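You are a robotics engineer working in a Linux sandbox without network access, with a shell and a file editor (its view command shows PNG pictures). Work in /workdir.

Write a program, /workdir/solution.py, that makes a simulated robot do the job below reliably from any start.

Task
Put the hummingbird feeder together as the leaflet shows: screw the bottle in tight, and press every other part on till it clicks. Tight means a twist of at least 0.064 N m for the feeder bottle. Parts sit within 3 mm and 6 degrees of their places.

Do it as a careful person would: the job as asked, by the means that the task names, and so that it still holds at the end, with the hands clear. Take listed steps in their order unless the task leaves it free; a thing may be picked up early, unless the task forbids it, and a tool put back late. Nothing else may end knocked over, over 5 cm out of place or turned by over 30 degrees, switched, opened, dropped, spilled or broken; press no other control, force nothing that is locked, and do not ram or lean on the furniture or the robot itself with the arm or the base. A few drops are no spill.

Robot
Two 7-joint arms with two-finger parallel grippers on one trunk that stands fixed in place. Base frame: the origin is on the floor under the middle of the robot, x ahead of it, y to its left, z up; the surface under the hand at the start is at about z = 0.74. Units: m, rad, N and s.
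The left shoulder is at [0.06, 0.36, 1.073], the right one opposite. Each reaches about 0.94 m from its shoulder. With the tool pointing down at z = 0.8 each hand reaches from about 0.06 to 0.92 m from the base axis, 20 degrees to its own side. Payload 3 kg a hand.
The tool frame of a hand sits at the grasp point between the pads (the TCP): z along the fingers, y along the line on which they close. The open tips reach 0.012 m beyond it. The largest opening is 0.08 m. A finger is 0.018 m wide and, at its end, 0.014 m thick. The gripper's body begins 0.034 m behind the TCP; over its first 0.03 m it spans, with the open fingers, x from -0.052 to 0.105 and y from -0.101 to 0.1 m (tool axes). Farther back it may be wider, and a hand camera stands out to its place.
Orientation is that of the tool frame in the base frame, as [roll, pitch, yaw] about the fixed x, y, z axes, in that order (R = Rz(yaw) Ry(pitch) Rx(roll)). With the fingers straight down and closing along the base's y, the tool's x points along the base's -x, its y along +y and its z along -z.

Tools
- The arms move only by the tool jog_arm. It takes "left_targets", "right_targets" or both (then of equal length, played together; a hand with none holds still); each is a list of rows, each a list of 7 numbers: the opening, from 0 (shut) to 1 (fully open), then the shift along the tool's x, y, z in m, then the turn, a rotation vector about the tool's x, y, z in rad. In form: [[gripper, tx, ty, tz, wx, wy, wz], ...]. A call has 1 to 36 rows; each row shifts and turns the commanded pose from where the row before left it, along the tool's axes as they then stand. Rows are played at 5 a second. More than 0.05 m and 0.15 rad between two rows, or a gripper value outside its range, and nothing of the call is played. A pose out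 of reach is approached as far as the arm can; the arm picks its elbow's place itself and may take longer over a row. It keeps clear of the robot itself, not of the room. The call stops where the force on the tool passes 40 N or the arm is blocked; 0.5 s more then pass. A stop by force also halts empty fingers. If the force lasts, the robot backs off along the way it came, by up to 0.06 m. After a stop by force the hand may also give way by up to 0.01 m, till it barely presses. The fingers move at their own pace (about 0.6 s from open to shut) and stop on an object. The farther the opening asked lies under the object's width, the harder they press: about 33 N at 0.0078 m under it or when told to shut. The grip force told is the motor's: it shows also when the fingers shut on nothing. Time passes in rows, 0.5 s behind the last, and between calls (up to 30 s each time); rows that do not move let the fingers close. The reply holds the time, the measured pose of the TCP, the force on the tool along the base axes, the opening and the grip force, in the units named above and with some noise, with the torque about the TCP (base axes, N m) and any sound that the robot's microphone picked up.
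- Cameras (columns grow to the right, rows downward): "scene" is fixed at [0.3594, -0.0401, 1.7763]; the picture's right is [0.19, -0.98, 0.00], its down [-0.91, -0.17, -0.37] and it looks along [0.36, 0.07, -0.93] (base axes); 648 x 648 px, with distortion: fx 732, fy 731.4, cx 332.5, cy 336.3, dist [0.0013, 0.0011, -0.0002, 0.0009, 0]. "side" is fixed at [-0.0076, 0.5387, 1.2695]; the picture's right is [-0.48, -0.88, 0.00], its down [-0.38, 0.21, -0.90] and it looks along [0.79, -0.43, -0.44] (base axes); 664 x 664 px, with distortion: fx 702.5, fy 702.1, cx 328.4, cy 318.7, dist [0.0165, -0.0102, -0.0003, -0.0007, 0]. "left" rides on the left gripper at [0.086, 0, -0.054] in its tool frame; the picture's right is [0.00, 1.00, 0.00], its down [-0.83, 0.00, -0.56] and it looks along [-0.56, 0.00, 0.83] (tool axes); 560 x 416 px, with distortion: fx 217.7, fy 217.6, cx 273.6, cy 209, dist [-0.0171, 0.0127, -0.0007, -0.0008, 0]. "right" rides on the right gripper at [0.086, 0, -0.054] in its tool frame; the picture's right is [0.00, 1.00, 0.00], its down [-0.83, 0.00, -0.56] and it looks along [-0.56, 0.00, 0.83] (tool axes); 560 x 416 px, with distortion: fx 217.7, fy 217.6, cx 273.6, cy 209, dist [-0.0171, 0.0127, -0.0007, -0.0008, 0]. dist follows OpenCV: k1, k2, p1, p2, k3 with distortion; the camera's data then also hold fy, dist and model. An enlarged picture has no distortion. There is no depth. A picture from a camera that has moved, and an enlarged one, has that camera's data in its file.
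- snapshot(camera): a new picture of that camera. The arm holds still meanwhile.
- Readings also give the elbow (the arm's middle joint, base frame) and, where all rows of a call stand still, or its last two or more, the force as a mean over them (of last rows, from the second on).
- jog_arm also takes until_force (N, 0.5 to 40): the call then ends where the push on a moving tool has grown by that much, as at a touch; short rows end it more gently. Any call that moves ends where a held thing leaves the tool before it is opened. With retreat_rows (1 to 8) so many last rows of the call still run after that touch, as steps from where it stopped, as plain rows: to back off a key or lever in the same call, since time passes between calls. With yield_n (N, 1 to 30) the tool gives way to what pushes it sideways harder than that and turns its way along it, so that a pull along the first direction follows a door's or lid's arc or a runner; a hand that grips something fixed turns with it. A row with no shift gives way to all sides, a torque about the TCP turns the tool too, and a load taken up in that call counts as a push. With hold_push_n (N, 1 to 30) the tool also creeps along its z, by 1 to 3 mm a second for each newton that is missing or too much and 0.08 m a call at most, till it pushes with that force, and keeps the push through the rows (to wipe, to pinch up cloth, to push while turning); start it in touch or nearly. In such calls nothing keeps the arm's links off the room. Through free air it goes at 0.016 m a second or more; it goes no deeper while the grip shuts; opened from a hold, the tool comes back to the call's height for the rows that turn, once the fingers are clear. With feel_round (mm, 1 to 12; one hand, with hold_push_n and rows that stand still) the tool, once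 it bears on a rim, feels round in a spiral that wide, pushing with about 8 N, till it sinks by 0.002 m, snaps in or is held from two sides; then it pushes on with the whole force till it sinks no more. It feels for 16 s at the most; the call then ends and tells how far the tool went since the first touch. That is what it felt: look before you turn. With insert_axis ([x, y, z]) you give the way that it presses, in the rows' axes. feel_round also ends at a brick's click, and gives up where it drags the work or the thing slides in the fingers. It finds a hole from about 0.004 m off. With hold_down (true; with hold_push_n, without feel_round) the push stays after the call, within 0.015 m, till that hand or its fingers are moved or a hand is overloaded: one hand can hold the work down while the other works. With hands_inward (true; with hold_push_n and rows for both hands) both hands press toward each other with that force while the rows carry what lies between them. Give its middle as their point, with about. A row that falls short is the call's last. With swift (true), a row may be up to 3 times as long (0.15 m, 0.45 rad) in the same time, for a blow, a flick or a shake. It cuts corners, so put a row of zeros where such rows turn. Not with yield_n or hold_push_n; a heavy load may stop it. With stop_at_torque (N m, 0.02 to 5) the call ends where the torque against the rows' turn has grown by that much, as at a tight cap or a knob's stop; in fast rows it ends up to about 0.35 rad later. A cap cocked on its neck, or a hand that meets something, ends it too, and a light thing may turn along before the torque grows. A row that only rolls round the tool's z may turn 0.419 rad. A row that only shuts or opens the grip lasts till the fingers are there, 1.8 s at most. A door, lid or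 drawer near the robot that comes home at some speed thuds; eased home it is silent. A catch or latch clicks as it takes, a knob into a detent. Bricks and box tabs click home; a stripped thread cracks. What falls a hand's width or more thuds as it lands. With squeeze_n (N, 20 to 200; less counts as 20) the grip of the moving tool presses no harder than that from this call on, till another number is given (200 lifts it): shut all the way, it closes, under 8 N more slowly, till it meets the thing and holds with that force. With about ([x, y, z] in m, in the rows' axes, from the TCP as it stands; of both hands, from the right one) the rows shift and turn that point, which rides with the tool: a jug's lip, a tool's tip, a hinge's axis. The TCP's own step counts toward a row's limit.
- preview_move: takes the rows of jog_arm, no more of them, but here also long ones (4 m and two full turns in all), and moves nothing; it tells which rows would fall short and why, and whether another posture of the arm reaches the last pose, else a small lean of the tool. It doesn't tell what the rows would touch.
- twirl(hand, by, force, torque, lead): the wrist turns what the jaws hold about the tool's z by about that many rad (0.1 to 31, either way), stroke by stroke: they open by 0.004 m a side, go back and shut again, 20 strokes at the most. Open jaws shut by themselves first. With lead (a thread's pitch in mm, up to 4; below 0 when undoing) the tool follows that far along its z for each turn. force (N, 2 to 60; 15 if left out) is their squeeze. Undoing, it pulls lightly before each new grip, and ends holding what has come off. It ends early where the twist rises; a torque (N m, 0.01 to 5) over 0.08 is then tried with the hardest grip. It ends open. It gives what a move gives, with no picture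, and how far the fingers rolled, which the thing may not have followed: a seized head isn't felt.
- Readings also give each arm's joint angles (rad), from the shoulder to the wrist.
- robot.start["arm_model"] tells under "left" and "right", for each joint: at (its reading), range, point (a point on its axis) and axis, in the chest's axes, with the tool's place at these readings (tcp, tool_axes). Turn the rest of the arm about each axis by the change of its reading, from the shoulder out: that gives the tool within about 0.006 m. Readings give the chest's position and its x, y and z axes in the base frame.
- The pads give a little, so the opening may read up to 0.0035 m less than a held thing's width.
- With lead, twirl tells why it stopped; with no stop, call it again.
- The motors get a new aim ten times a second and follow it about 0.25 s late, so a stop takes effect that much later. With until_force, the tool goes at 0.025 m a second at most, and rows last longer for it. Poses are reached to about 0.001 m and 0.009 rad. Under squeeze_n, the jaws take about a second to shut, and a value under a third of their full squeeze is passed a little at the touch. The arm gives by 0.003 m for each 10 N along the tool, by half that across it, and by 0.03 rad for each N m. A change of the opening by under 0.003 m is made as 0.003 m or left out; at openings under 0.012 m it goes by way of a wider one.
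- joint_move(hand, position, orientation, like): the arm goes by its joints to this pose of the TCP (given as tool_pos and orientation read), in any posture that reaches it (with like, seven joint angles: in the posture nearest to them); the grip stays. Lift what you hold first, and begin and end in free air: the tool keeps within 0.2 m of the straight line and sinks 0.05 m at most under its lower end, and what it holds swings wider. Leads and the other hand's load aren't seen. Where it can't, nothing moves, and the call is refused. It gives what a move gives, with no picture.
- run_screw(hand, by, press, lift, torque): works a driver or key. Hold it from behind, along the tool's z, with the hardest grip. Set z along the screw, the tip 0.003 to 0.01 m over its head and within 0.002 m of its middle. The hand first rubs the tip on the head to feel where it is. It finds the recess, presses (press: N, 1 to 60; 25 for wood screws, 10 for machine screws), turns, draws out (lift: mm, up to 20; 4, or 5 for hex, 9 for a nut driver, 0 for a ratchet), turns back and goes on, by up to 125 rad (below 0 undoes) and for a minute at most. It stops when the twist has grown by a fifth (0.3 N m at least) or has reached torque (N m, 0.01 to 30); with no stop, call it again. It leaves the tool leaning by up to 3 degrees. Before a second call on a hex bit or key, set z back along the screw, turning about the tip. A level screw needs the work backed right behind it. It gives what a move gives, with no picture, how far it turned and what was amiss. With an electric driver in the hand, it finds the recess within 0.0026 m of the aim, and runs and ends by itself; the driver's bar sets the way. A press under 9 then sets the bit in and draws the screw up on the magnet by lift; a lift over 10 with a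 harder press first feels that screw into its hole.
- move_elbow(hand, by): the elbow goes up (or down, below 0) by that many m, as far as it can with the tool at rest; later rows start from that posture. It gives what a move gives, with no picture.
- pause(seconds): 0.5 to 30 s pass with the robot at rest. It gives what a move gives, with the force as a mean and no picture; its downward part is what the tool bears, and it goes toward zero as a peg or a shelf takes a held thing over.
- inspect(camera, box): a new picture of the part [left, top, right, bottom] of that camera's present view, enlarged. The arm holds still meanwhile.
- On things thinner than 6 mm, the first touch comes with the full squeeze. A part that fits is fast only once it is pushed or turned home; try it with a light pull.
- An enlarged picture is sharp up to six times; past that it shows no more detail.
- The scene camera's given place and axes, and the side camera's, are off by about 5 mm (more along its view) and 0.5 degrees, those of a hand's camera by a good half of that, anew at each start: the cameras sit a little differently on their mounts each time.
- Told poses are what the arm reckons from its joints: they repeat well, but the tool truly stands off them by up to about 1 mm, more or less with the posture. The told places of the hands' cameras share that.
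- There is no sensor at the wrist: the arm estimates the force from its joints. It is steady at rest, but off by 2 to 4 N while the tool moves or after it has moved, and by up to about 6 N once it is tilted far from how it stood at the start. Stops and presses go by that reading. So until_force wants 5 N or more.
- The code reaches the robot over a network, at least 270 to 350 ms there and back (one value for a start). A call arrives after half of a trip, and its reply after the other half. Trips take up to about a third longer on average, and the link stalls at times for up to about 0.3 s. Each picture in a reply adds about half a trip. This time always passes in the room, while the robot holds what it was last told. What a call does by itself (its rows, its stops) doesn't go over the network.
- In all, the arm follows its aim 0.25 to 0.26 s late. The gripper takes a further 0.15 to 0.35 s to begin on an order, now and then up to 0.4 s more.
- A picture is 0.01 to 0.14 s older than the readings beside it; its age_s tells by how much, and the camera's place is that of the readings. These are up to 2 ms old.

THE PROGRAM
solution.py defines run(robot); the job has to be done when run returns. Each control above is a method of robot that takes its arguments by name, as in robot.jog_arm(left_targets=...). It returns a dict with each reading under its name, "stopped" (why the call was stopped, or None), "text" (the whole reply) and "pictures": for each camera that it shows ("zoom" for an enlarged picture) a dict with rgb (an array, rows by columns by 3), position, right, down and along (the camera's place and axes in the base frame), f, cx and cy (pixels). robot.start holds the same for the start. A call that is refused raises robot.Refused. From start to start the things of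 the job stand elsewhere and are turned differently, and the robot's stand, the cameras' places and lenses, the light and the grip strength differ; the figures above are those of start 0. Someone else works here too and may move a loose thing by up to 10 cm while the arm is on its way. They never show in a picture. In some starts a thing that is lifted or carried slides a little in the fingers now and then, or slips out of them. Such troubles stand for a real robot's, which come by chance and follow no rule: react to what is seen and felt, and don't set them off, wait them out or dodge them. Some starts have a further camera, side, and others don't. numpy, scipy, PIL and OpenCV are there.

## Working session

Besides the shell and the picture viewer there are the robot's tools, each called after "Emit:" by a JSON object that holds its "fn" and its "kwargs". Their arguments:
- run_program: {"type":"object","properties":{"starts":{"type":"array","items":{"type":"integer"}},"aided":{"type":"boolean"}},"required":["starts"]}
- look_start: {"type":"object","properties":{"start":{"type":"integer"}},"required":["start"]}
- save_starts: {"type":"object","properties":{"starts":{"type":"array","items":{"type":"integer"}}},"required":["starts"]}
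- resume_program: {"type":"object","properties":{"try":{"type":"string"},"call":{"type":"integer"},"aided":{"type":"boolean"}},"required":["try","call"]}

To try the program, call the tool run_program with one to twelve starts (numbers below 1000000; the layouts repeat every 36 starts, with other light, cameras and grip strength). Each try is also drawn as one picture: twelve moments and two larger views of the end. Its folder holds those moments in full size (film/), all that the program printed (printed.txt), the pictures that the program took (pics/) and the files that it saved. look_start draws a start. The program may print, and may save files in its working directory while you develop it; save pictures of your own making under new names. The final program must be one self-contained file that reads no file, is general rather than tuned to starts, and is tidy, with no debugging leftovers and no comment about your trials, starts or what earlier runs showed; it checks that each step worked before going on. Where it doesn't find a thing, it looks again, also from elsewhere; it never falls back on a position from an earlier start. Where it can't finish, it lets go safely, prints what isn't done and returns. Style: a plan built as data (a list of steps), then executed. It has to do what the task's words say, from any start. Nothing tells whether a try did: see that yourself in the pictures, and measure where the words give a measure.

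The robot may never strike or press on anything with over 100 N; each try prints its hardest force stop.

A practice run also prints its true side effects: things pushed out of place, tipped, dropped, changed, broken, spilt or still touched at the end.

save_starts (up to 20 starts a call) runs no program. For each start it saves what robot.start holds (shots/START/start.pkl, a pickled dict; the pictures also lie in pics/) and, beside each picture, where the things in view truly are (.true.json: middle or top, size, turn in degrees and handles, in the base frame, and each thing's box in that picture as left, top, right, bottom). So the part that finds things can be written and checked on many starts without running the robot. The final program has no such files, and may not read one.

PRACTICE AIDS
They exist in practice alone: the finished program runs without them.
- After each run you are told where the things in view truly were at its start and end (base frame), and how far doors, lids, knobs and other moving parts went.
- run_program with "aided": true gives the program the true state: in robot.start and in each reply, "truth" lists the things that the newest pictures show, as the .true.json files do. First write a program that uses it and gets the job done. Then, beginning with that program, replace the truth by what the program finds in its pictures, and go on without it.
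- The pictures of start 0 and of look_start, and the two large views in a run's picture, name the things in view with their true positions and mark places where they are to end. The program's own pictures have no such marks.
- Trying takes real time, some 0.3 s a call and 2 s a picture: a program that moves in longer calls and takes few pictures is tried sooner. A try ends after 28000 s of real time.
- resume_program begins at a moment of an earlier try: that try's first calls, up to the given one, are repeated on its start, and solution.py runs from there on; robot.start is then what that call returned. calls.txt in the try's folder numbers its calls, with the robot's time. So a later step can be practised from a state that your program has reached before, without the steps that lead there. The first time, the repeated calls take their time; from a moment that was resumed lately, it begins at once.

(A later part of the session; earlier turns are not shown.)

```bash
cd /workdir; cat src/b_vision.py
```

```text
# ---------------------------------------------------------------- pictures

CELL = 0.0025           # maps of the table: rows run along x, columns along y
CORNER = np.array([0.0, -1.05])
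GRID = np.stack(np.meshgrid(np.arange(500), np.arange(780), indexing='ij'), -1) * CELL + CORNER


def cells(points):
    """Where points lie in a map, as an index."""
    index = np.rint((np.asarray(points)[..., :2] - CORNER) / CELL).astype(int)
    return np.clip(index[..., 0], 0, GRID.shape[0] - 1), np.clip(index[..., 1], 0, GRID.shape[1] - 1)


def disc(radius):
    reach = int(round(radius / CELL))
    return cv2.getStructuringElement(cv2.MORPH_ELLIPSE, (2 * reach + 1, 2 * reach + 1))


def fill_hull(canvas, corners, value):
    corners = np.rint(np.clip(corners, -3e4, 3e4) * 16).astype(np.int32)
    cv2.fillConvexPoly(canvas, cv2.convexHull(corners), value, cv2.LINE_8, 4)


def sample(image, pixels):
    spots = pixels.astype(np.float32).reshape(len(pixels), -1, 2)
    values = cv2.remap(image, spots[..., 0], spots[..., 1], cv2.INTER_LINEAR, borderMode=cv2.BORDER_REPLICATE)
    return values.reshape(*pixels.shape[:-1], 3)


def ramp(x, low, high):
    return np.clip((x - low) / (high - low), 0, 1)


def tint(rgb):
    """Red over green, blue over green and brightness, as logarithms."""
    rgb = rgb + np.float32(8)
    return np.log(np.stack((rgb[..., 0] / rgb[..., 1], rgb[..., 2] / rgb[..., 1], rgb.sum(-1)), -1))


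def table_tint(rgb):
    """The commonest pale green of a picture: the table, as this camera shows it in this light."""
    tints = tint(cv2.blur(rgb.astype(np.float32), (5, 5))).reshape(-1, 3)
    tints = tints[(tints[:, 2] > 4.8) & (tints[:, 0] < -0.05) & (tints[:, 1] < -0.15)]
    middle = np.array([-0.14, -0.3])
    for spread in (0.2, 0.1, 0.06, 0.04):
        alike = tints[length(tints[:, :2] - middle) < spread]
        middle = np.median(alike[:, :2], 0)
    return np.median(alike, 0)


def against_table(rgb, table):
    """The tints of a picture, taken against the table's as the light changes slowly across it."""
    tints = tint(rgb) - table.astype(np.float32)
    coarse = cv2.resize(tints, None, fx=0.25, fy=0.25, interpolation=cv2.INTER_AREA)
    usable = cv2.resize(rgb, coarse.shape[1::-1], interpolation=cv2.INTER_AREA)[..., ::2].max(-1) < 235
    drift = np.zeros_like(coarse)
    for _ in range(5):
        alike = (usable & np.all(np.abs(coarse - drift) < (0.06, 0.1, 0.5), -1))[..., None].astype(np.float32)
        blurred = cv2.GaussianBlur(np.dstack((coarse * alike, alike)), (0, 0), 5)
        drift = np.clip(blurred[..., :3] / (blurred[..., 3:] + 0.003), (-0.15, -0.25, -0.5), (0.15, 0.25, 0.3))
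    return tints - cv2.resize(drift.astype(np.float32), rgb.shape[1::-1])


COLOURS = {             # how well a tint, taken against the table's, matches: 0 to 1
    'table': lambda r, b, light: ramp(-abs(r), -0.12, -0.07) * ramp(-abs(b), -0.22, -0.12) * ramp(light, -1, -0.7),
    'red': lambda r, b, light: ramp(r, 0.5, 0.9) * ramp(r + b, -0.2, 0.2),
    'white': lambda r, b, light: ramp(r, 0.04, 0.11) * ramp(-r, -0.7, -0.45) * ramp(b, 0.03, 0.1)
    * ramp(light, -0.8, -0.4),
    'yellow': lambda r, b, light: ramp(-b, 0.6, 1.0) * ramp(r, 0.05, 0.15) * ramp(-r, -1, -0.8),
    'tan': lambda r, b, light: ramp(r, 0.1, 0.2) * ramp(-r, -0.9, -0.7) * ramp(-b, -0.08, 0.04) * ramp(b, -1, -0.8),
    'blue': lambda r, b, light: ramp(b - r, 0.1, 0.26) * ramp(-r, -0.06, 0) * ramp(light, -1.4, -1),
    'bluer': lambda r, b, light: 6 * (b - r),   # unbounded: the clear bottle tints whatever is behind it
}


def finger_pieces(gap):
    """The fingers as convex pieces in the tool frame."""
    pieces = []
    for side in (-1, 1):
        inner = side * gap / 2
        knuckle = box((-0.0095, 0.0095), (inner, inner + side * 0.017), (-0.007,))
        pieces.append(np.vstack((knuckle, box((-0.009, 0.009), (inner, inner + side * 0.014), (0.012,)))))
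        pieces.append(np.vstack((knuckle, box((-0.011, 0.011), (inner, inner + side * 0.028), (-0.034,)))))
    return pieces


@dataclass
class Eye:
    """A hand camera: its pose in the tool frame, and how it shows the table."""
    mount: np.ndarray
    table: np.ndarray


class View:
    """A picture of a hand camera."""

    def __init__(self, picture, eye, tool, gap, load=None):
        self.eye, self.tool = eye, tool
        self.rgb = cv2.GaussianBlur(picture['rgb'].astype(np.float32), (0, 0), 0.7)
        self.tints = against_table(self.rgb, eye.table)
        self.size = np.array(self.rgb.shape[1::-1])
        self.focal = np.array([picture['f'], picture.get('fy', picture['f'])])
        self.centre = np.array([picture['cx'], picture['cy']])
        self.distortion = picture.get('dist', (0, 0, 0, 0))[:4]
        palm = box((-0.03, 0.03), (-0.1, 0.1), (-0.034, -0.05))
        hand = self.covers(apply(tool, p) for p in (palm, *finger_pieces(gap), *(load.pieces() if load else ())))
        self.clear = cv2.distanceTransform(1 - hand, cv2.DIST_L2, 3) > self.focal[0] * 0.02

    @property
    def origin(self):
        return apply(self.tool, self.eye.mount[:3, 3])

    def project(self, points, mount=None):
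        camera = self.tool @ (self.eye.mount if mount is None else mount)
        local = (points - camera[:3, 3]) @ camera[:3, :3]
        x, y = np.moveaxis(np.clip(local[..., :2] / np.maximum(local[..., 2:], 1e-4), -4, 4), -1, 0)
        k1, k2, p1, p2 = self.distortion
        r2 = x * x + y * y
        gain = 1 + k1 * r2 + k2 * r2 * r2
        bent = (x * gain + 2 * p1 * x * y + p2 * (r2 + 2 * x * x), y * gain + 2 * p2 * x * y + p1 * (r2 + 2 * y * y))
        return np.stack(bent, -1) * self.focal + self.centre

    def within(self, mask, pixels):
        index = np.rint(np.clip(pixels, 0, self.size - 1)).astype(int)
        return np.all((pixels > 2) & (pixels < self.size - 3), -1) & mask[index[..., 1], index[..., 0]]

    def shows(self, pixels):
        return self.within(self.clear, pixels)

    def match(self, colour, pixels):
        return COLOURS[colour](*np.moveaxis(sample(self.tints, pixels), -1, 0))

    def covers(self, pieces):
        """The mask of the pixels that these convex pieces cover."""
        mask = np.zeros(self.rgb.shape[:2], np.uint8)
        for piece in pieces:
            fill_hull(mask, self.project(piece), 1)
        return mask

    def on_level(self, point, z):
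        """Where the line of sight through a point passes the height z."""
        ray = point - self.origin
        return self.origin + ray * (z - self.origin[2]) / ray[2]


# ---------------------------------------------------------------- measuring a part by its outline

def outline_samples(view, kind, frame, held):
    """Points of the part (in its own frame) on its outline in this view, their pixels and outward normals."""
    beside = view.covers(apply(frame, piece) for piece in kind.outline + kind.filling) == 0
    drawn = [view.project(apply(frame, piece)) for piece in kind.outline]
    step = np.clip(np.ptp(np.vstack(drawn), axis=0).max() / 40, 1.5, 8)
    found = []
    for piece, corners in zip(kind.outline, drawn):
        ring = cv2.convexHull(corners.astype(np.float32), returnPoints=False)[:, 0]
        sides = corners[np.roll(ring, -1)] - corners[ring]
        marks = np.r_[0, np.cumsum(length(sides))]
        along = np.arange(step / 2, marks[-1], max(step, marks[-1] / 600))
        side = np.searchsorted(marks, along, 'right') - 1
        part = ((along - marks[side]) / length(sides[side]))[:, None]
        points = piece[ring[side]] * (1 - part) + piece[np.roll(ring, -1)[side]] * part
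        found.append(np.c_[points, sides[side, ::-1] * (1, -1) / length(sides[side])[:, None]])
    points, normals = np.hsplit(np.vstack(found), [3])
    pixels = view.project(apply(frame, points))
    keep = view.within(beside & (view.clear | held), pixels + 2.5 * normals)
    return points[keep], pixels[keep], normals[keep]


def likeness(view, kind, frame, pixels):
    """How much more these pixels look like what lies inside the part's outline than like its surroundings."""
    body = view.covers(apply(frame, piece) for piece in kind.outline + kind.filling)
    depth = cv2.distanceTransform(body, cv2.DIST_L2, 3) - cv2.distanceTransform(1 - body, cv2.DIST_L2, 3)
    weights, densities = np.float32((14, 14, 6)), []
    tints = sample(view.tints, pixels).reshape(-1, 3) * weights
    for low, high in ((0.1, 1), (-0.7, -0.1)):
        examples = view.tints[(depth >= low * depth.max()) & (depth <= high * depth.max())] * weights
        examples = examples[::len(examples) // 200 + 1]
        densities.append(np.mean((1 + cdist(tints, examples, 'sqeuclidean')) ** -3, 1))
    return (densities[0] / (densities[0] + densities[1])).reshape(pixels.shape[:-1])


def find_edges(view, kind, frame, search, held):
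    """Looks along the outline's normals for where the part's colour ends."""
    points, pixels, normals = outline_samples(view, kind, frame, held)
    if len(points) < 8:
        return None
    scale = view.focal[0] / length(apply(frame, points) - view.origin)
    reach, width = int(search * np.median(scale)) + 2, 3 if np.median(scale) < 5000 else 5
    steps = np.arange(-reach - width, reach + width + 1)
    lines = pixels[:, None] + steps[None, :, None] * normals[:, None]
    if kind.colour == 'white':      # white takes on whatever light or shade falls on it
        inside = ramp(likeness(view, kind, frame, lines), 0.2, 0.8)
    else:
        inside = view.match('bluer' if kind.colour == 'blue' else kind.colour, lines)
    total = np.c_[np.zeros(len(lines)), np.cumsum(inside, 1)]
    at = np.arange(width, len(steps) - width)
    drop = (total[:, at] - total[:, at - width] - total[:, at + width + 1] + total[:, at + 1]) / width
    best = np.argmax(np.minimum(drop, 0.9 + 0.1 * np.sqrt(np.abs(drop))) - 0.15 * np.abs(steps[at]) / reach, 1)
    rows = np.arange(len(best))
    window = sample(view.rgb, lines[rows[:, None], at[best, None] + np.arange(-width, width + 1)])
    contrast = window[:, :1] - window[:, -1:]
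    inner = ((window - window[:, -1:]) * contrast).sum(2) / ((contrast ** 2).sum(2) + 1e-6)
    offset = steps[at[best]] - width + np.clip(inner, 0, 1).sum(1) - 0.5
    sharp = drop[rows, best] > 0.55
    edges = pixels + offset[:, None] * normals
    return dict(view=view, points=points[sharp], edges=edges[sharp], normals=normals[sharp], scale=scale[sharp],
                tried=len(points))


ON_TABLE = (0.01, 0.01, 0.0003, 0.002, 0.002, 0.3)
CAMERA_PLAY = (0.003, 0.003, 0.004, 0.006, 0.006, 0.006)


def fit(views, thing, play=ON_TABLE, axes=None, search=0.006, held=False, calibrate=False):
    """Fits a part's pose to its outline in some views and returns it with the share of the outline that agrees.

    play is how far the pose may be off: three shifts and three turns about its middle, in the given axes.
    With calibrate, the camera's mount is fitted too and comes as a third value.
    """
    pivot = pose(thing.middle)
    pivot[:3, :3] = np.eye(3) if axes is None else axes
    rest = np.linalg.inv(pivot) @ thing.pose
    spread = np.r_[play, CAMERA_PLAY if calibrate else []]
    guess = np.zeros(len(spread))
    no_spin = np.eye(3) - np.outer(rest[:3, 2], rest[:3, 2]) * (thing.kind not in (DISH, FLOWER))

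    def unpack(x):
        mount = views[0].eye.mount
        return pivot @ pose(x[:3], no_spin @ x[3:6]) @ rest, mount @ pose(x[6:9], x[9:]) if calibrate else mount

    def misses(x, found):
        frame, mount = unpack(x)
        return np.concatenate([((e['view'].project(apply(frame, e['points']), mount) - e['edges'])
                                * e['normals']).sum(1) / e['scale'] for e in found])

    support, shape = 0.0, thing.shape()
    for width in np.geomspace(search, 0.001, 6):
        frame, mount = unpack(guess)
        found = []
        for view in views:
            seen_at = view.tool @ view.eye.mount @ np.linalg.inv(view.tool @ mount) @ frame
            found.append(find_edges(view, shape, seen_at, width, held))
        if any(e is None or len(e['points']) < 6 for e in found):
            support = 0.0
            break
        scale = np.concatenate([e['scale'] for e in found])
        weight = np.concatenate([np.full(len(e['scale']), min(1, 60 / len(e['scale']))) for e in found])
        noise = 0.0002 + 0.3 / scale
        for _ in range(2):
            miss = misses(guess, found)
            slope = np.array([misses(guess + 1e-5 * unit, found) - miss for unit in np.eye(len(guess))]) / 1e-5
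            trust = weight / noise ** 2 / (1 + (miss / (0.3 * width + 0.3 / scale)) ** 2)
            guess = guess - np.linalg.solve((slope * trust) @ slope.T + np.diag(spread ** -2),
                                            slope @ (trust * miss) + guess * spread ** -2)
        support = np.sum(np.abs(misses(guess, found)) < 0.0006 + 1 / scale) / sum(e['tried'] for e in found)
    frame, mount = unpack(guess)
    return (frame, support, mount) if calibrate else (frame, support)


MARKS = {               # the points of a part that tell how it is turned: spokes, peg holes, ribs and ring
    DISH: [polar(r, (k + 0.5) * QUARTER + a, 0.013) for k in range(4) for r in np.linspace(0.074, 0.092, 7)
           for a in (-0.03, 0, 0.03)],
    COVER: [polar(SEAT_RADIUS, k * QUARTER, 0.019) + polar(0.0028 * (j > 0), j * np.pi / 4)
            for k in range(4) for j in range(9)],
    GUARD: [polar(0.008 * np.cos(a), k * np.pi / 3, 0.0085 + 0.008 * np.sin(a)) for k in range(6)
            for a in (0.5, 0.7, 0.9, 1.1)],
    CAP: [(0.0087 * np.cos(a), 0, 0.03 + 0.0087 * np.sin(a)) for a in np.linspace(-0.8, np.pi + 0.8, 20)],
}


def turn_to_marks(view, thing):
    """A part's pose, turned about its axis till its marks lie where the picture has them."""
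    kind, frame = thing.kind, thing.pose
    if kind not in MARKS:
        return frame
    phases = np.linspace(-np.pi, np.pi, 120, endpoint=False)
    turned = [frame @ pose(turn=(0, 0, phase / kind.fold)) for phase in phases]
    pixels = view.project(np.array([apply(option, MARKS[kind]) for option in turned]))
    seen = view.shows(pixels)
    score = np.log(sample(view.rgb, pixels)[..., 0] + 8)
    if kind is COVER:
        score = score.reshape(len(turned), 4, -1)
        score = np.clip(np.sort(score[..., 1:], -1)[..., 1] - score[..., 0], -0.1, 0.6)
        seen = seen.reshape(len(turned), 4, -1).all(-1)
    if kind is CAP:
        score = view.match('yellow', pixels)
    if kind is DISH:
        score = view.match('red', pixels)
        all_but_spokes = [piece for piece in thing.pieces() if len(piece) > 8]
        seen &= view.within(cv2.dilate(view.covers(all_but_spokes), np.ones((3, 3))) == 0, pixels)
    score = (score * seen).sum(1) / np.maximum(seen.sum(1), seen.shape[1] / (12 if kind is DISH else 3))
    crest = np.maximum(score - 0.7 * score.max() - 0.3 * np.median(score), 0)
    crest *= np.cos(phases - phases[np.argmax(score)]) > 0.3
    return frame @ pose(turn=(0, 0, np.angle(crest @ np.exp(1j * phases)) / kind.fold))


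def find_hole(view, frame, point):
    """The shift from a point of a frame to a dark dot beside it; no shift if there is no such dot."""
    shifts = box(*[np.linspace(-0.008, 0.008, 41)] * 2, (0,))
    dot = [polar(0.003 * (k > 0), k * np.pi / 4) + point for k in range(9)]
    light = sample(view.tints, view.project(apply(frame, shifts[:, None] + dot)))[..., 2]
    depth = light[:, 1:].min(1) - light[:, 0]
    near = length(shifts - shifts[np.argmax(depth)]) < 0.003
    darkness = np.maximum(np.median(light[near, 0]) - light[near, 0], 1e-6)
    return darkness @ shifts[near] / darkness.sum() * (depth.max() > 0.45)


def turn_to_pegs(view, frame):
    """The cover's pose, turned by a little till the holes in its pegs lie where the picture has them."""
    turns = []
    for peg in (polar(SEAT_RADIUS, k * QUARTER, PEG_HOLES) for k in range(4)):
        shift = find_hole(view, frame, peg)
        if shift.any() and abs(length((peg + shift)[:2]) - SEAT_RADIUS) < 0.002:
            turns.append(np.cross(peg, shift)[2] / SEAT_RADIUS ** 2)
    return frame @ pose(turn=np.mean(turns or 0) * UP)


def best_of(fits):
    return max(fits, key=lambda result: result[1])


def measure(view, thing, search=0.006):
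    """The pose of a part that lies about where it is thought to, and how well that fits the picture."""
    kind = thing.kind
    frame, support = fit([view], thing, search=search)
    if kind is DISH:
        turned = thing.at(turn_to_marks(view, thing.at(frame)))
        return best_of([(frame, support), fit([view], turned, search=search / 2)])
    if kind is FLOWER:
        centred = thing.pose @ pose(find_hole(view, thing.pose, kind.height * UP))
        starts = [centred @ pose(turn=(0, 0, k * kind.period / 4)) for k in range(4)]
        frame, support = best_of([(frame, support), *(fit([view], thing.at(start), search=0.003) for start in starts)])
    return turn_to_marks(view, thing.at(frame)), support


# ---------------------------------------------------------------- finding parts

PATTERNS = {            # rings round a part's middle: inner and outer radius, least and most of its colour
    DISH: ((0.0, 0.065, 0.45, 1), (0.095, 0.1, 0.55, 1), (0.108, 0.12, 0, 0.3)),
    COVER: ((0.025, 0.072, 0.75, 1), (0.08, 0.1, 0, 0.25)),
    PEG: ((0.0, 0.038, 0.55, 1), (0.048, 0.06, 0, 0.25)),
    CAP: ((0.0, 0.018, 0.6, 1), (0.029, 0.04, 0, 0.3)),
    FLOWER: ((0.0, 0.014, 0.55, 1), (0.025, 0.036, 0, 0.2)),
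    GUARD: ((0.0, 0.008, 0.45, 1), (0.018, 0.028, 0, 0.2)),
}


def largest_patch(mask):
    _, labels, stats, _ = cv2.connectedComponentsWithStats(mask.astype(np.uint8))
    return labels == 1 + np.argmax(np.r_[stats[1:, cv2.CC_STAT_AREA], 0])


def convex_patch(mask):
    hull = np.zeros(mask.shape, np.uint8)
    if mask.any():
        fill_hull(hull, np.argwhere(mask)[:, ::-1], 1)
    return hull > 0


def room_inside(mask):
    """For each cell, how far it is to the rim of the mask."""
    return cv2.distanceTransform(mask.astype(np.uint8), cv2.DIST_L2, 5) * CELL


class Sight:
    """What a wide view shows, laid out as a map of the table."""
    LEVEL = TABLE + 0.009

    def __init__(self, view):
        self.view = view
        pixels = view.project(np.dstack((GRID, np.full(GRID.shape[:2], self.LEVEL))))
        self.obliquity = length(GRID - view.origin[:2]) / (view.origin[2] - TABLE)
        self.seen = view.shows(pixels) & (self.obliquity < 2.2)
        tints = np.moveaxis(sample(view.tints, pixels), -1, 0)
        self.layers = {name: colour(*tints) * self.seen for name, colour in COLOURS.items()}
        self.bare = self.layers['table'] > 0.5

    def band(self, colour, inner, outer):
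        """The share of a colour in a ring round each cell, and the share of that ring that is in sight."""
        ring = (length(np.moveaxis(np.indices(disc(outer).shape), 0, -1) - len(disc(outer)) // 2) * CELL)
        ring = ((ring >= inner) & (ring <= outer)).astype(np.float32)
        seen, coloured = (cv2.filter2D(x.astype(np.float32), -1, ring / ring.sum())
                          for x in (self.seen, self.layers[colour]))
        return np.clip(coloured / np.maximum(seen, 0.05), 0, 1), seen

    def peaks(self, kind):
        """Where the colours lie as they do round a part of this kind."""
        small = kind.radius < 0.03
        good, score = self.obliquity < 1.5, 0
        for inner, outer, least, most in PATTERNS[kind]:
            share, seen = self.band(kind.colour, inner, outer)
            good &= (share >= least) & (share <= most) & (seen > (0.75 if small else 0.4))
            score = score + (share if least else -share)
        good &= self.band('table', inner, outer)[0] > 0.3
        if kind is GUARD:
            good &= self.band('red', 0, 0.02)[0] < 0.15
        if small:
            _, labels, stats, _ = cv2.connectedComponentsWithStats((self.layers[kind.colour] > 0.4).astype(np.uint8))
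            spans = np.r_[0, stats[1:, 2:4].max(1)] * CELL
            good &= (cv2.dilate(spans[labels], disc(0.005)) < 0.09) | (kind is CAP)
        score = cv2.GaussianBlur(score, (0, 0), 1)
        good &= score >= cv2.dilate(score, disc(min(kind.radius, 0.02)))
        return GRID[good][np.argsort(-score[good])]

    def bottles(self):
        """For each patch that may be the bottle, some poses to try."""
        blue = cv2.morphologyEx((self.layers['blue'] > 0.5).astype(np.uint8), cv2.MORPH_CLOSE, disc(0.008))
        count, labels = cv2.connectedComponents(cv2.morphologyEx(blue, cv2.MORPH_OPEN, disc(0.008)))
        for label in range(1, count):
            patch = GRID[labels == label]
            if 0.003 < len(patch) * CELL ** 2 < 0.025:
                centre = np.r_[patch.mean(0), self.LEVEL]
                middle = self.view.on_level(centre, TABLE + BOTTLE.radius)
                axis = heading(np.linalg.eigh(np.cov(patch.T))[1][:, 1])
                poses = [lying(middle + polar(0.012, axis + end), axis + end + skew)
                         for end in (0, np.pi) for skew in (0, -0.2, 0.2)]
                if self.view.origin[2] > TABLE + 0.25:
                    poses.append(upright(self.view.on_level(centre, TABLE + 0.12), 0, TABLE + ON_PEG))
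                yield [Thing(BOTTLE, frame) for frame in poses]

    def lacks(self, thing):
        """Whether the table shows bare where this thing should be."""
        spot = length(GRID - thing.xy) < 0.6 * thing.kind.radius + thing.doubt + 0.004
        return self.bare[spot].mean() > 0.8 and self.layers[thing.kind.colour][spot].mean() < 0.02

    def things(self, kinds, fitted):
        """The parts that this view shows on the table, the larger first; the dish bears the fitted ones."""
        found = []
        for kind in sorted(kinds, key=lambda k: -k.radius):
            blank = Thing(kind, pose(), fitted=fitted if kind is DISH else [])
            guesses = self.bottles() if kind is BOTTLE else ([blank.at(upright(xy))] for xy in self.peaks(kind))
            for options in guesses:
                if kind is not BOTTLE and any(length(options[0].xy - t.xy) < t.kind.radius for t in found):
                    continue
                frame, support = options[0].pose, 1
                if kind not in (FLOWER, GUARD):
                    search = 0.016 if kind is BOTTLE else 0.006
                    frame, support = best_of(measure(self.view, option, search) for option in options)
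                if support > 0.5:
                    doubt = 0.025 * length(frame[:3, 3] - self.view.origin)
                    found.append(replace(blank, pose=blank.at(frame).settled(), doubt=doubt))
        return found


# ---------------------------------------------------------------- finding a part that lies anyhow

def evidence(view, kind, known):
    """For each pixel: 1 for a colour of the part that no known thing accounts for, below 0 where the part is not."""
    parts = [Thing(t.kind, t.pose) for t in known] + [part.moved(t.pose) for t in known for part in t.fitted]
    against = np.where(view.covers(piece for part in parts for piece in part.pieces()), -0.3, -1)
    maps = []
    for colour in colours_of(kind):
        alike = view.covers(piece for part in parts if colour in colours_of(part.kind) for piece in part.pieces())
        match = COLOURS[colour](*np.moveaxis(view.tints, -1, 0)) > 0.5
        maps.append(np.where(cv2.dilate(alike, np.ones((5, 5))), np.where(match, 0, against), np.where(match, 1, against)))
    return (np.max(maps[:1 + (kind is CAP)], 0) * view.clear).astype(np.float32)


def colours_of(kind):
    return (kind.colour, *{CAP: ['yellow'], BOTTLE: ['white']}.get(kind, ()))


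def spot_stray(views, maps, region):
    """The middle of the largest patch of space, over a region of the table, that the views' evidence speaks for."""
    heights = TABLE + np.arange(0.004, 0.2, 0.005)
    points = np.concatenate([np.c_[GRID[::2, ::2][region[::2, ::2]], np.full(region[::2, ::2].sum(), z)] for z in heights])
    votes = np.zeros(len(points))
    for view, image in zip(views, maps):
        pixels = view.project(points)
        votes += view.shows(pixels) * ndimage.map_coordinates(cv2.blur(image, (3, 3)), pixels.T[::-1], order=1)
    space = np.zeros((len(heights), *region[::2, ::2].shape))
    inside = np.broadcast_to(region[::2, ::2], space.shape)
    space[inside] = votes
    labels = ndimage.label(space > 0.8)[0][inside]
    weights = np.maximum(votes - 0.5, 0) ** 3 * (labels > 0)
    weights *= labels == np.argmax(np.bincount(labels, weights))
    return weights @ points / weights.sum() if weights.sum() > 8 else None


def pose_stray(views, maps, kind, spot):
    """The pose near a spot in which a part's shape covers the views' evidence best."""
    pieces = kind.outline + kind.filling
    corners, breaks = np.vstack(pieces), np.cumsum([len(piece) for piece in pieces])[:-1]

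    def unpack(x):
        frame = tipped(kind, spot + x[:3], *x[3:])
        return shifted(frame, max(TABLE - apply(frame, corners)[:, 2].min(), 0) * UP)

    def misfit(x):
        points, total = apply(unpack(x), corners), 0.0
        for view, image in zip(views, maps):
            pixels = view.project(points)
            low, high = (np.clip(end, 0, view.size - 1).astype(int) for end in (pixels.min(0), pixels.max(0) + 1))
            patch = image[low[1]:high[1] + 1, low[0]:high[0] + 1]
            drawn = np.zeros(patch.shape, np.uint8)
            for index, piece in list(enumerate(np.split(pixels - low, breaks)))[::-1]:
                fill_hull(drawn, piece, 1 + (index < len(kind.outline)))
            gain = patch[drawn == 2].sum() + np.maximum(patch[drawn == 1], -0.15).sum()
            total += gain * length(points.mean(0) - view.origin) ** 2
        return -total

    play = 0.012 + 0.06 * (kind in (COVER, BOTTLE))
    bounds = [*[(-play, play)] * 2, (-0.03, 0.03), (-4, 4), (0, 0.6 if kind is COVER else np.pi),
              (0, kind.period * (kind is FLOWER))]
    found = differential_evolution(misfit, bounds, popsize=14, maxiter=70, tol=0.003, polish=False, seed=0)
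    return unpack(found.x)
```

```bash
cd /workdir; cat src/c_arm.py src/d_bench.py
```

```text
# ---------------------------------------------------------------- the arms

WIDEST = 0.08
DOWNWARD = pose(turn=(0, np.pi, 0))


def hand_pose(place, yaw=0.0, lean=(0, 0)):
    """The tool pointing down, turned by yaw (at 0 its camera faces ahead), then swung toward lean, by its length."""
    return pose(place, (lean[1], -lean[0], 0)) @ pose(turn=(0, 0, yaw)) @ DOWNWARD


def hand_yaw(tool):
    return np.arctan2(-tool[..., 1, 0] - tool[..., 0, 1], tool[..., 1, 1] - tool[..., 0, 0])


def hand_lean(tool):
    return polar(np.pi - slant(tool), heading(tool[:, 2]))[:2]


def points_level(tool):
    return slant(tool) < 2.25


def as_row(step):
    return (*step[:3, 3], *Rotation.from_matrix(step[:3, :3]).as_rotvec())


class Arm:
    """One arm with its gripper and camera. What it holds is its load, posed in the tool frame."""

    def __init__(self, robot, name):
        self.robot, self.name = robot, name
        self.side = 1 if name == 'left' else -1
        self.shoulder = np.add(robot.start['chest position'], robot.start['arm_model'][name]['point'][1])
        self.rest = hand_pose((0.55, 0.38 * self.side, 1.08))
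        self.read(robot.start)
        self.opening, self.load, self.held_gap = WIDEST, None, 0.0
        self.calibrated = self.clicked = False
        picture = robot.start['pictures'][name]
        camera = pose(picture['position'])
        camera[:3, :3] = Rotation.from_matrix(np.c_[picture['right'], picture['down'], picture['along']]).as_matrix()
        self.eye = Eye(np.linalg.inv(self.tool) @ camera, table_tint(picture['rgb']))

    def read(self, reply):
        turn = Rotation.from_euler('xyz', reply[f'{self.name}_orientation']).as_rotvec()
        self.tool = pose(reply[f'{self.name}_tool_pos'], turn)
        self.gap = reply[f'{self.name}_finger_gap']
        self.twist = reply[f'{self.name}_joint angles'][2]

    def call(self, control, **arguments):
        try:
            return getattr(self.robot, control)(**arguments)
        except self.robot.Refused as refusal:
            raise Setback(f'{control} was refused: {refusal}') from refusal

    def heed(self, reply):
        """Reads the reply to a move, with what was heard and whether the load is still there."""
        self.read(reply)
        for sound in re.findall('snap|click|pop', reply['text'].partition('heard')[2]):
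            self.clicked = sound != 'pop'
        if self.load and self.gap < self.held_gap - 0.008:
            lost, self.load = self.load.moved(self.tool), None
            raise Setback(f'the {lost.kind.name} slipped out of the fingers', lost)

    def bearing(self, places):
        return heading(np.moveaxis(places[..., :2] - self.shoulder[:2], -1, 0))

    def spin(self, tools):
        """How far the wrist is turned from the middle of its range."""
        return wrap(hand_yaw(tools) - self.bearing(tools[..., :3, 3]) + self.side * np.pi / 4)

    def strain(self, tools):
        """0 for an easy pose, more toward the ends of the arm's reach and the wrist's turn, inf beyond them."""
        axis = tools[..., :3, 2]
        wrist = tools[..., :3, 3] - 0.207 * axis - self.shoulder
        along = np.sum(wrist * axis, -1)
        stretch = np.hypot(length(wrist - along[..., None] * axis) - 0.088, along)
        spin = np.abs(self.spin(tools))
        strain = ramp(stretch, 0.62, 0.705) ** 2 + 2 * ramp(stretch, 0.705, 0.717) + 0.4 * ramp(spin, 1.0, 2.6) ** 2
        strain += ramp(-self.side * np.cross(wrist, axis)[..., 2] / length(wrist), 0.1, 0.5)    # the elbow swings out
        return np.where((stretch < 0.717) & (stretch > 0.26) & (spin < 2.6), strain, np.inf)

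    def rows(self, stations, step=0.04):
        """Rows for jog_arm that lead through these poses, turning the way that the wrist can."""
        poses = [self.tool]
        for end in stations:
            begin = poses[-1]
            turn = self.spin(end) - self.spin(begin) + wrap(self.bearing(end[:3, 3]) - self.bearing(begin[:3, 3]))
            shift, swing = end[:3, 3] - begin[:3, 3], hand_lean(end) - hand_lean(begin)
            count = int(max(length(shift) / step, np.hypot(turn, length(swing)) / 0.115)) + 1
            poses += [hand_pose(begin[:3, 3] + shift * t, hand_yaw(begin) + turn * t, hand_lean(begin) + swing * t)
                      for t in np.arange(1, count + 1) / count]
        return [as_row(np.linalg.inv(a) @ b) for a, b in zip(poses, poses[1:])]

    def targets(self, rows):
        return {f'{self.name}_targets': [[self.opening / WIDEST, *map(float, row)] for row in rows]}

    def jog(self, rows=(), rest=0, **options):
        """Plays rows, then that many that stand still, and returns the last reply."""
        rows = [*rows, *[(0,) * 6] * rest]
        for first in range(0, len(rows), 36):
            reply = self.call('jog_arm', **self.targets(rows[first:first + 36]), **options)
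            self.heed(reply)
            if reply['stopped']:
                break
        return reply

    def play(self, rows, rest=2, **options):
        stopped = self.jog(rows, rest, **options)['stopped']
        if stopped:
            raise Setback(f'the {self.name} arm {stopped}')

    def move(self, *stations, step=0.04, **options):
        self.play(self.rows(stations, step), **options)

    def swing_to(self, goal):
        """Goes to a pose by its joints, into the posture with the elbow up."""
        wrist = (1.7, 1, -2.5) if points_level(goal) else (0, 1, self.side * self.spin(goal) - np.pi / 4)
        like = (-self.side * self.bearing(goal[:3, 3]), 0.5, 0, 1.9, *wrist)
        orientation = Rotation.from_matrix(goal[:3, :3]).as_euler('xyz')
        self.heed(self.call('joint_move', hand=self.name, position=goal[:3, 3].tolist(),
                            orientation=orientation.tolist(), like=np.array(like).tolist()))

    def reaches(self, *stations):
        """Whether the robot finds that the arm can follow this way."""
        rows = self.rows(stations)
        stride = -(-len(rows) // 36)
        joined = []
        for first in range(0, len(rows), stride):
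            step = np.linalg.multi_dot([np.eye(4), *(pose(row[:3], row[3:]) for row in rows[first:first + stride])])
            joined.append(as_row(step))
        try:
            return 'every row is in reach' in self.call('preview_move', **self.targets(joined))['text']
        except Setback:
            return False

    def set_fingers(self, opening):
        self.opening = min(opening, WIDEST)
        self.jog(rest=1)

    def close_on(self, kind):
        self.set_fingers(0)
        self.held_gap = self.gap
        if not 0.4 * kind.waist < self.gap < kind.waist + 0.004:
            raise Setback(f'the fingers did not close on the {kind.name}')

    def touch(self, goal, beyond=0.004):
        """Goes toward a pose, and a little lower, till something is felt. Returns how far over it; inf for no touch."""
        stopped = self.jog(self.rows([shifted(goal, -beyond * UP)], 0.002), rest=2, until_force=6)['stopped']
        return self.tool[2, 3] - goal[2, 3] if stopped else np.inf

    def press(self, last_step=0.001):
        """Presses down, harder and harder, till a click is heard. A longer last step presses a little harder still."""
        for force in (10, 18, 25, 30):
            if not self.clicked:
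                self.jog(rest=6, hold_push_n=force)
        if not self.clicked:
            self.jog(self.rows([shifted(self.tool, -0.014 * UP)], last_step), until_force=37)

    def look(self):
        picture = self.call('snapshot', camera=self.name)['pictures'][self.name]
        return View(picture, self.eye, self.tool, self.gap, self.load)


# ---------------------------------------------------------------- what is where

PALM = np.vstack((box(np.linspace(-0.035, 0.035, 8), np.linspace(-0.102, 0.102, 21), (-0.034,)),
                  box((-0.035, 0.035), np.linspace(-0.102, 0.102, 11), (-0.06, -0.1)),
                  box(np.linspace(0.065, 0.105, 5), (-0.02, -0.007, 0.007, 0.02), (-0.044,)),
                  box((0.115,), (-0.02, 0, 0.02), (-0.06, -0.08)),
                  lathe([(60, -120), (75, -170), (75, -250)], 16)))
FOREARM = box((0.05, 0.09, 0.13, 0.17), np.linspace(-0.08, 0.08, 7), (-0.07,))


def finger_points(gap):
    return np.array([(x, side * (gap / 2 + share * thick), z) for side in (-1, 1)
                     for z, thick in ((0.012, 0.014), (-0.007, 0.017), (-0.02, 0.023))
                     for x in np.linspace(-0.009, 0.009, 4) for share in np.linspace(0, 1, 4)])


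def carried(frames, points):
    """The points as each of many frames holds them."""
    return np.einsum('nij,pj->npi', frames[:, :3, :3], points) + frames[:, None, :3, 3]


def relief(things):
    """A map of how high the things stand."""
    heights = np.zeros(GRID.shape[:2], np.float32)
    for piece in sorted((piece for thing in things for piece in thing.pieces()), key=lambda p: p[:, 2].max()):
        fill_hull(heights, (piece[:, 1::-1] - CORNER[::-1]) / CELL, float(piece[:, 2].max()))
    return heights


class Bench:
    """What is known of the table: its top, what rises behind it, the loose things and the parts on the dish."""

    def __init__(self):
        self.things, self.fitted = [], []
        self.margin = self.backdrop = self.site = None

    def all(self, kind):
        return sorted((t for t in self.things if t.kind is kind), key=lambda t: -t.sightings)

    def due(self, kind):
        return kind.count - sum(part.kind is kind for part in self.fitted)

    def missing(self, kinds=KINDS):
        return [kind for kind in kinds if len(self.all(kind)) < self.due(kind)]

    def centre(self):
        return np.mean([thing.xy for thing in self.things] or GRID[self.margin > 0], 0)

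    def drop(self, thing):
        self.things = [t for t in self.things if t is not thing]

    def standing(self, without=()):
        return [thing for thing in self.things if thing not in without]

    def chart(self, sights):
        """Maps the table top. What ends it, as seen from the robot, is taken to rise steeply."""
        bare, seen = sum(s.bare * 1 for s in sights), sum(s.seen * 1 for s in sights)
        top = cv2.morphologyEx((bare > 0.45 * seen).astype(np.uint8), cv2.MORPH_OPEN, disc(0.008))
        self.margin = room_inside(convex_patch(largest_patch(top)))
        for sight in sights:
            self.note(sight)
        top |= (room_inside(relief(self.things) == 0) < 0.04) & (bare > 0) | (relief(self.things) > 0)
        top = largest_patch(cv2.morphologyEx(top, cv2.MORPH_CLOSE, disc(0.025))) & (self.margin > 0)
        top = ~largest_patch(~top)
        self.margin = room_inside(top)
        radius, sector = length(GRID), ((heading(np.moveaxis(GRID, -1, 0)) + np.pi) / 0.01).astype(int)
        near, far = np.full((2, sector.max() + 1), np.inf)
        np.minimum.at(near, sector[top], radius[top])
        beyond = ~top & (radius > near[sector] + 0.08)
        np.minimum.at(far, sector[beyond], radius[beyond])
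        depth = radius - far[sector]
        self.backdrop = np.where(depth > 0, TABLE + 2 * depth, 0).astype(np.float32)

    def note(self, sight, measured=None, but=None):
        """Takes in what a view shows: things that are new, that have moved or that are gone."""
        self.things = [thing for thing in self.things if thing is measured or not sight.lacks(thing)]
        for new in sight.things([kind for kind in KINDS if self.due(kind) and kind is not but], self.fitted):
            same = [t for t in self.all(new.kind) if length(t.xy - new.xy) < 2 * new.kind.radius + 0.006]
            covered = any(t.kind.radius > new.kind.radius > length(t.xy - new.xy) - t.kind.radius + 0.009
                          for t in self.things if new.kind is not BOTTLE)
            if same and measured not in same:
                self.update(same[0], new.pose, new.doubt)
            elif not same and not covered and self.margin[cells(new.xy)] > 0.012:
                self.things.append(new)

    @staticmethod
    def update(thing, frame, doubt):
        """Gives a thing a newly seen pose, unless the old one was surer and still agrees."""
        new = thing.at(frame)
        frame = new.settled()
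        thing.sightings += 1
        if doubt <= thing.doubt or length(new.xy - thing.xy) > doubt + thing.doubt:
            if thing.kind is DISH:
                frame = upright(new.xy, thing.yaw + wrap(new.yaw - thing.yaw, QUARTER))
            thing.pose, thing.doubt = frame, doubt

    def risk(self, arm, tools, gap, target=None, without=()):
        """For each tool pose: 0 if the hand is well clear of everything, more if it is close, inf if it would touch."""
        ground = np.maximum(self.backdrop, TABLE)
        others = np.maximum(relief(self.standing((target, *without))), ground)
        everything = np.maximum(relief(self.standing(without)), ground)
        wrists = tools[:, :3, 3] - 0.207 * tools[:, :3, 2]
        forearms = np.array([upright(w, arm.bearing(w) + np.pi, w[2]) for w in wrists])
        fingers = carried(tools, finger_points(gap))
        body = np.hstack((carried(tools, PALM), carried(forearms, FOREARM)))
        risk = np.zeros(len(tools))
        for spare, price in ((0.0025, np.inf), (0.0075, 0.6), (0.0125, 0.3), (0.02, 0.15)):
            touches = np.any(fingers[..., 2] < cv2.dilate(others, disc(spare))[cells(fingers)] + 0.0005, 1)
            wider = cv2.dilate(everything, disc(spare + 0.005))
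            touches |= np.any(body[..., 2] < wider[cells(body)] + min(0.6 * spare, 0.004), 1)
            risk[touches] += price
        return risk

    def room(self, without=()):
        """For each cell, how far it is to the nearest thing or to the place that is kept for the dish."""
        free = relief(self.standing(without)) == 0
        if self.site is not None:
            free &= length(GRID - self.site) > DISH.radius + 0.005
        return room_inside(free)


def grip_across(frame, along, tilt, roll=0.0, side=np.pi):
    """A grip on a lying part, that far from its foot: the fingers tilted toward the foot and rolled about the part."""
    axes = pose(apply(frame, (0, 0, along)), heading(-frame[:, 2]) * UP) @ pose(turn=(roll, 0, 0))
    return axes @ pose(0.004 * UP, (0, -tilt, 0)) @ pose(turn=side * UP) @ DOWNWARD


def grips(thing):
    """The tool poses that grip a part."""
    kind = thing.shape()
    if thing.lies:
        return np.array([grip_across(thing.pose, along, tilt, roll, side) for along in (0.018, 0.064, 0.09, 0.118)
                         for side in (0, np.pi) for roll in (0, -0.17, 0.17, -0.33, 0.33)
                         for tilt in np.radians((-30, -20, -10, 0, 10, 20, 30))])
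    yaws = np.radians(np.arange(0, 360, 15))
    if thing.kind is FLOWER:
        yaws = thing.yaw + QUARTER + np.arange(10) * kind.period / 2
    if thing.kind is COVER or thing.fitted:
        yaws = thing.yaw + np.radians([a + b for a in (45, 135, 225, 315) for b in (-15, 0, 15)])
    tools = []
    for tilt in np.radians((0, -7, 7, -14, 14, -21, 21, -28, -35, -42, -46)):
        centre = apply(thing.pose, (0, 0, kind.ledge + 0.012 * np.cos(tilt) + 0.009 * abs(np.sin(tilt))))
        short = 0.25 * kind.waist * (tilt < -0.75)      # at the end of the reach, the pads' far corners will do
        tools += [hand_pose(centre + polar(short, yaw), yaw, polar(tilt, yaw)[:2]) for yaw in yaws]
    return np.array(tools)


TILTS = np.radians((0, -7, 7, -14, 14, -21, 21, -28, -35, -42, -49))     # that the hand can have at the table


def setting_tilt(axis):
    """The tilt of the hand that brings this axis, given in the tool frame, upright."""
    return np.arctan2(-axis[..., 0], -axis[..., 2])


def stray_grips(thing):
    """Grips on a part that lies anyhow, with their costs: best across its axis, and so that it can be stood up."""
    centre, axis = apply(thing.pose, (thing.kind.ledge + 0.008) * UP), thing.pose[:3, 2]
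    tools = np.array([hand_pose(centre + rise * UP, yaw, polar(tilt, yaw)[:2]) for tilt in TILTS
                      for yaw in heading(axis) + np.radians(np.arange(0, 360, 15)) for rise in (0.004, 0.007, 0.01)])
    held = axis @ tools[:, :3, :3]
    tilt = setting_tilt(held)
    costs = 6 * np.abs(held[:, 1]) + 150 * (tools[:, 2, 3] - centre[2]) + np.arccos(np.clip(-tools[:, 2, 2], -1, 1))
    return tools, costs + 1.2 * np.abs(tilt) + 5 * np.abs(tilt - np.clip(tilt, TILTS.min(), TILTS.max()))


def upending_grips(frame):
    """The grips on the lying bottle from which the hand can stand it on its neck, which its camera then sees."""
    return np.array([grip_across(frame, 0.118, tilt) for tilt in np.radians((30, 25, 20))])
```

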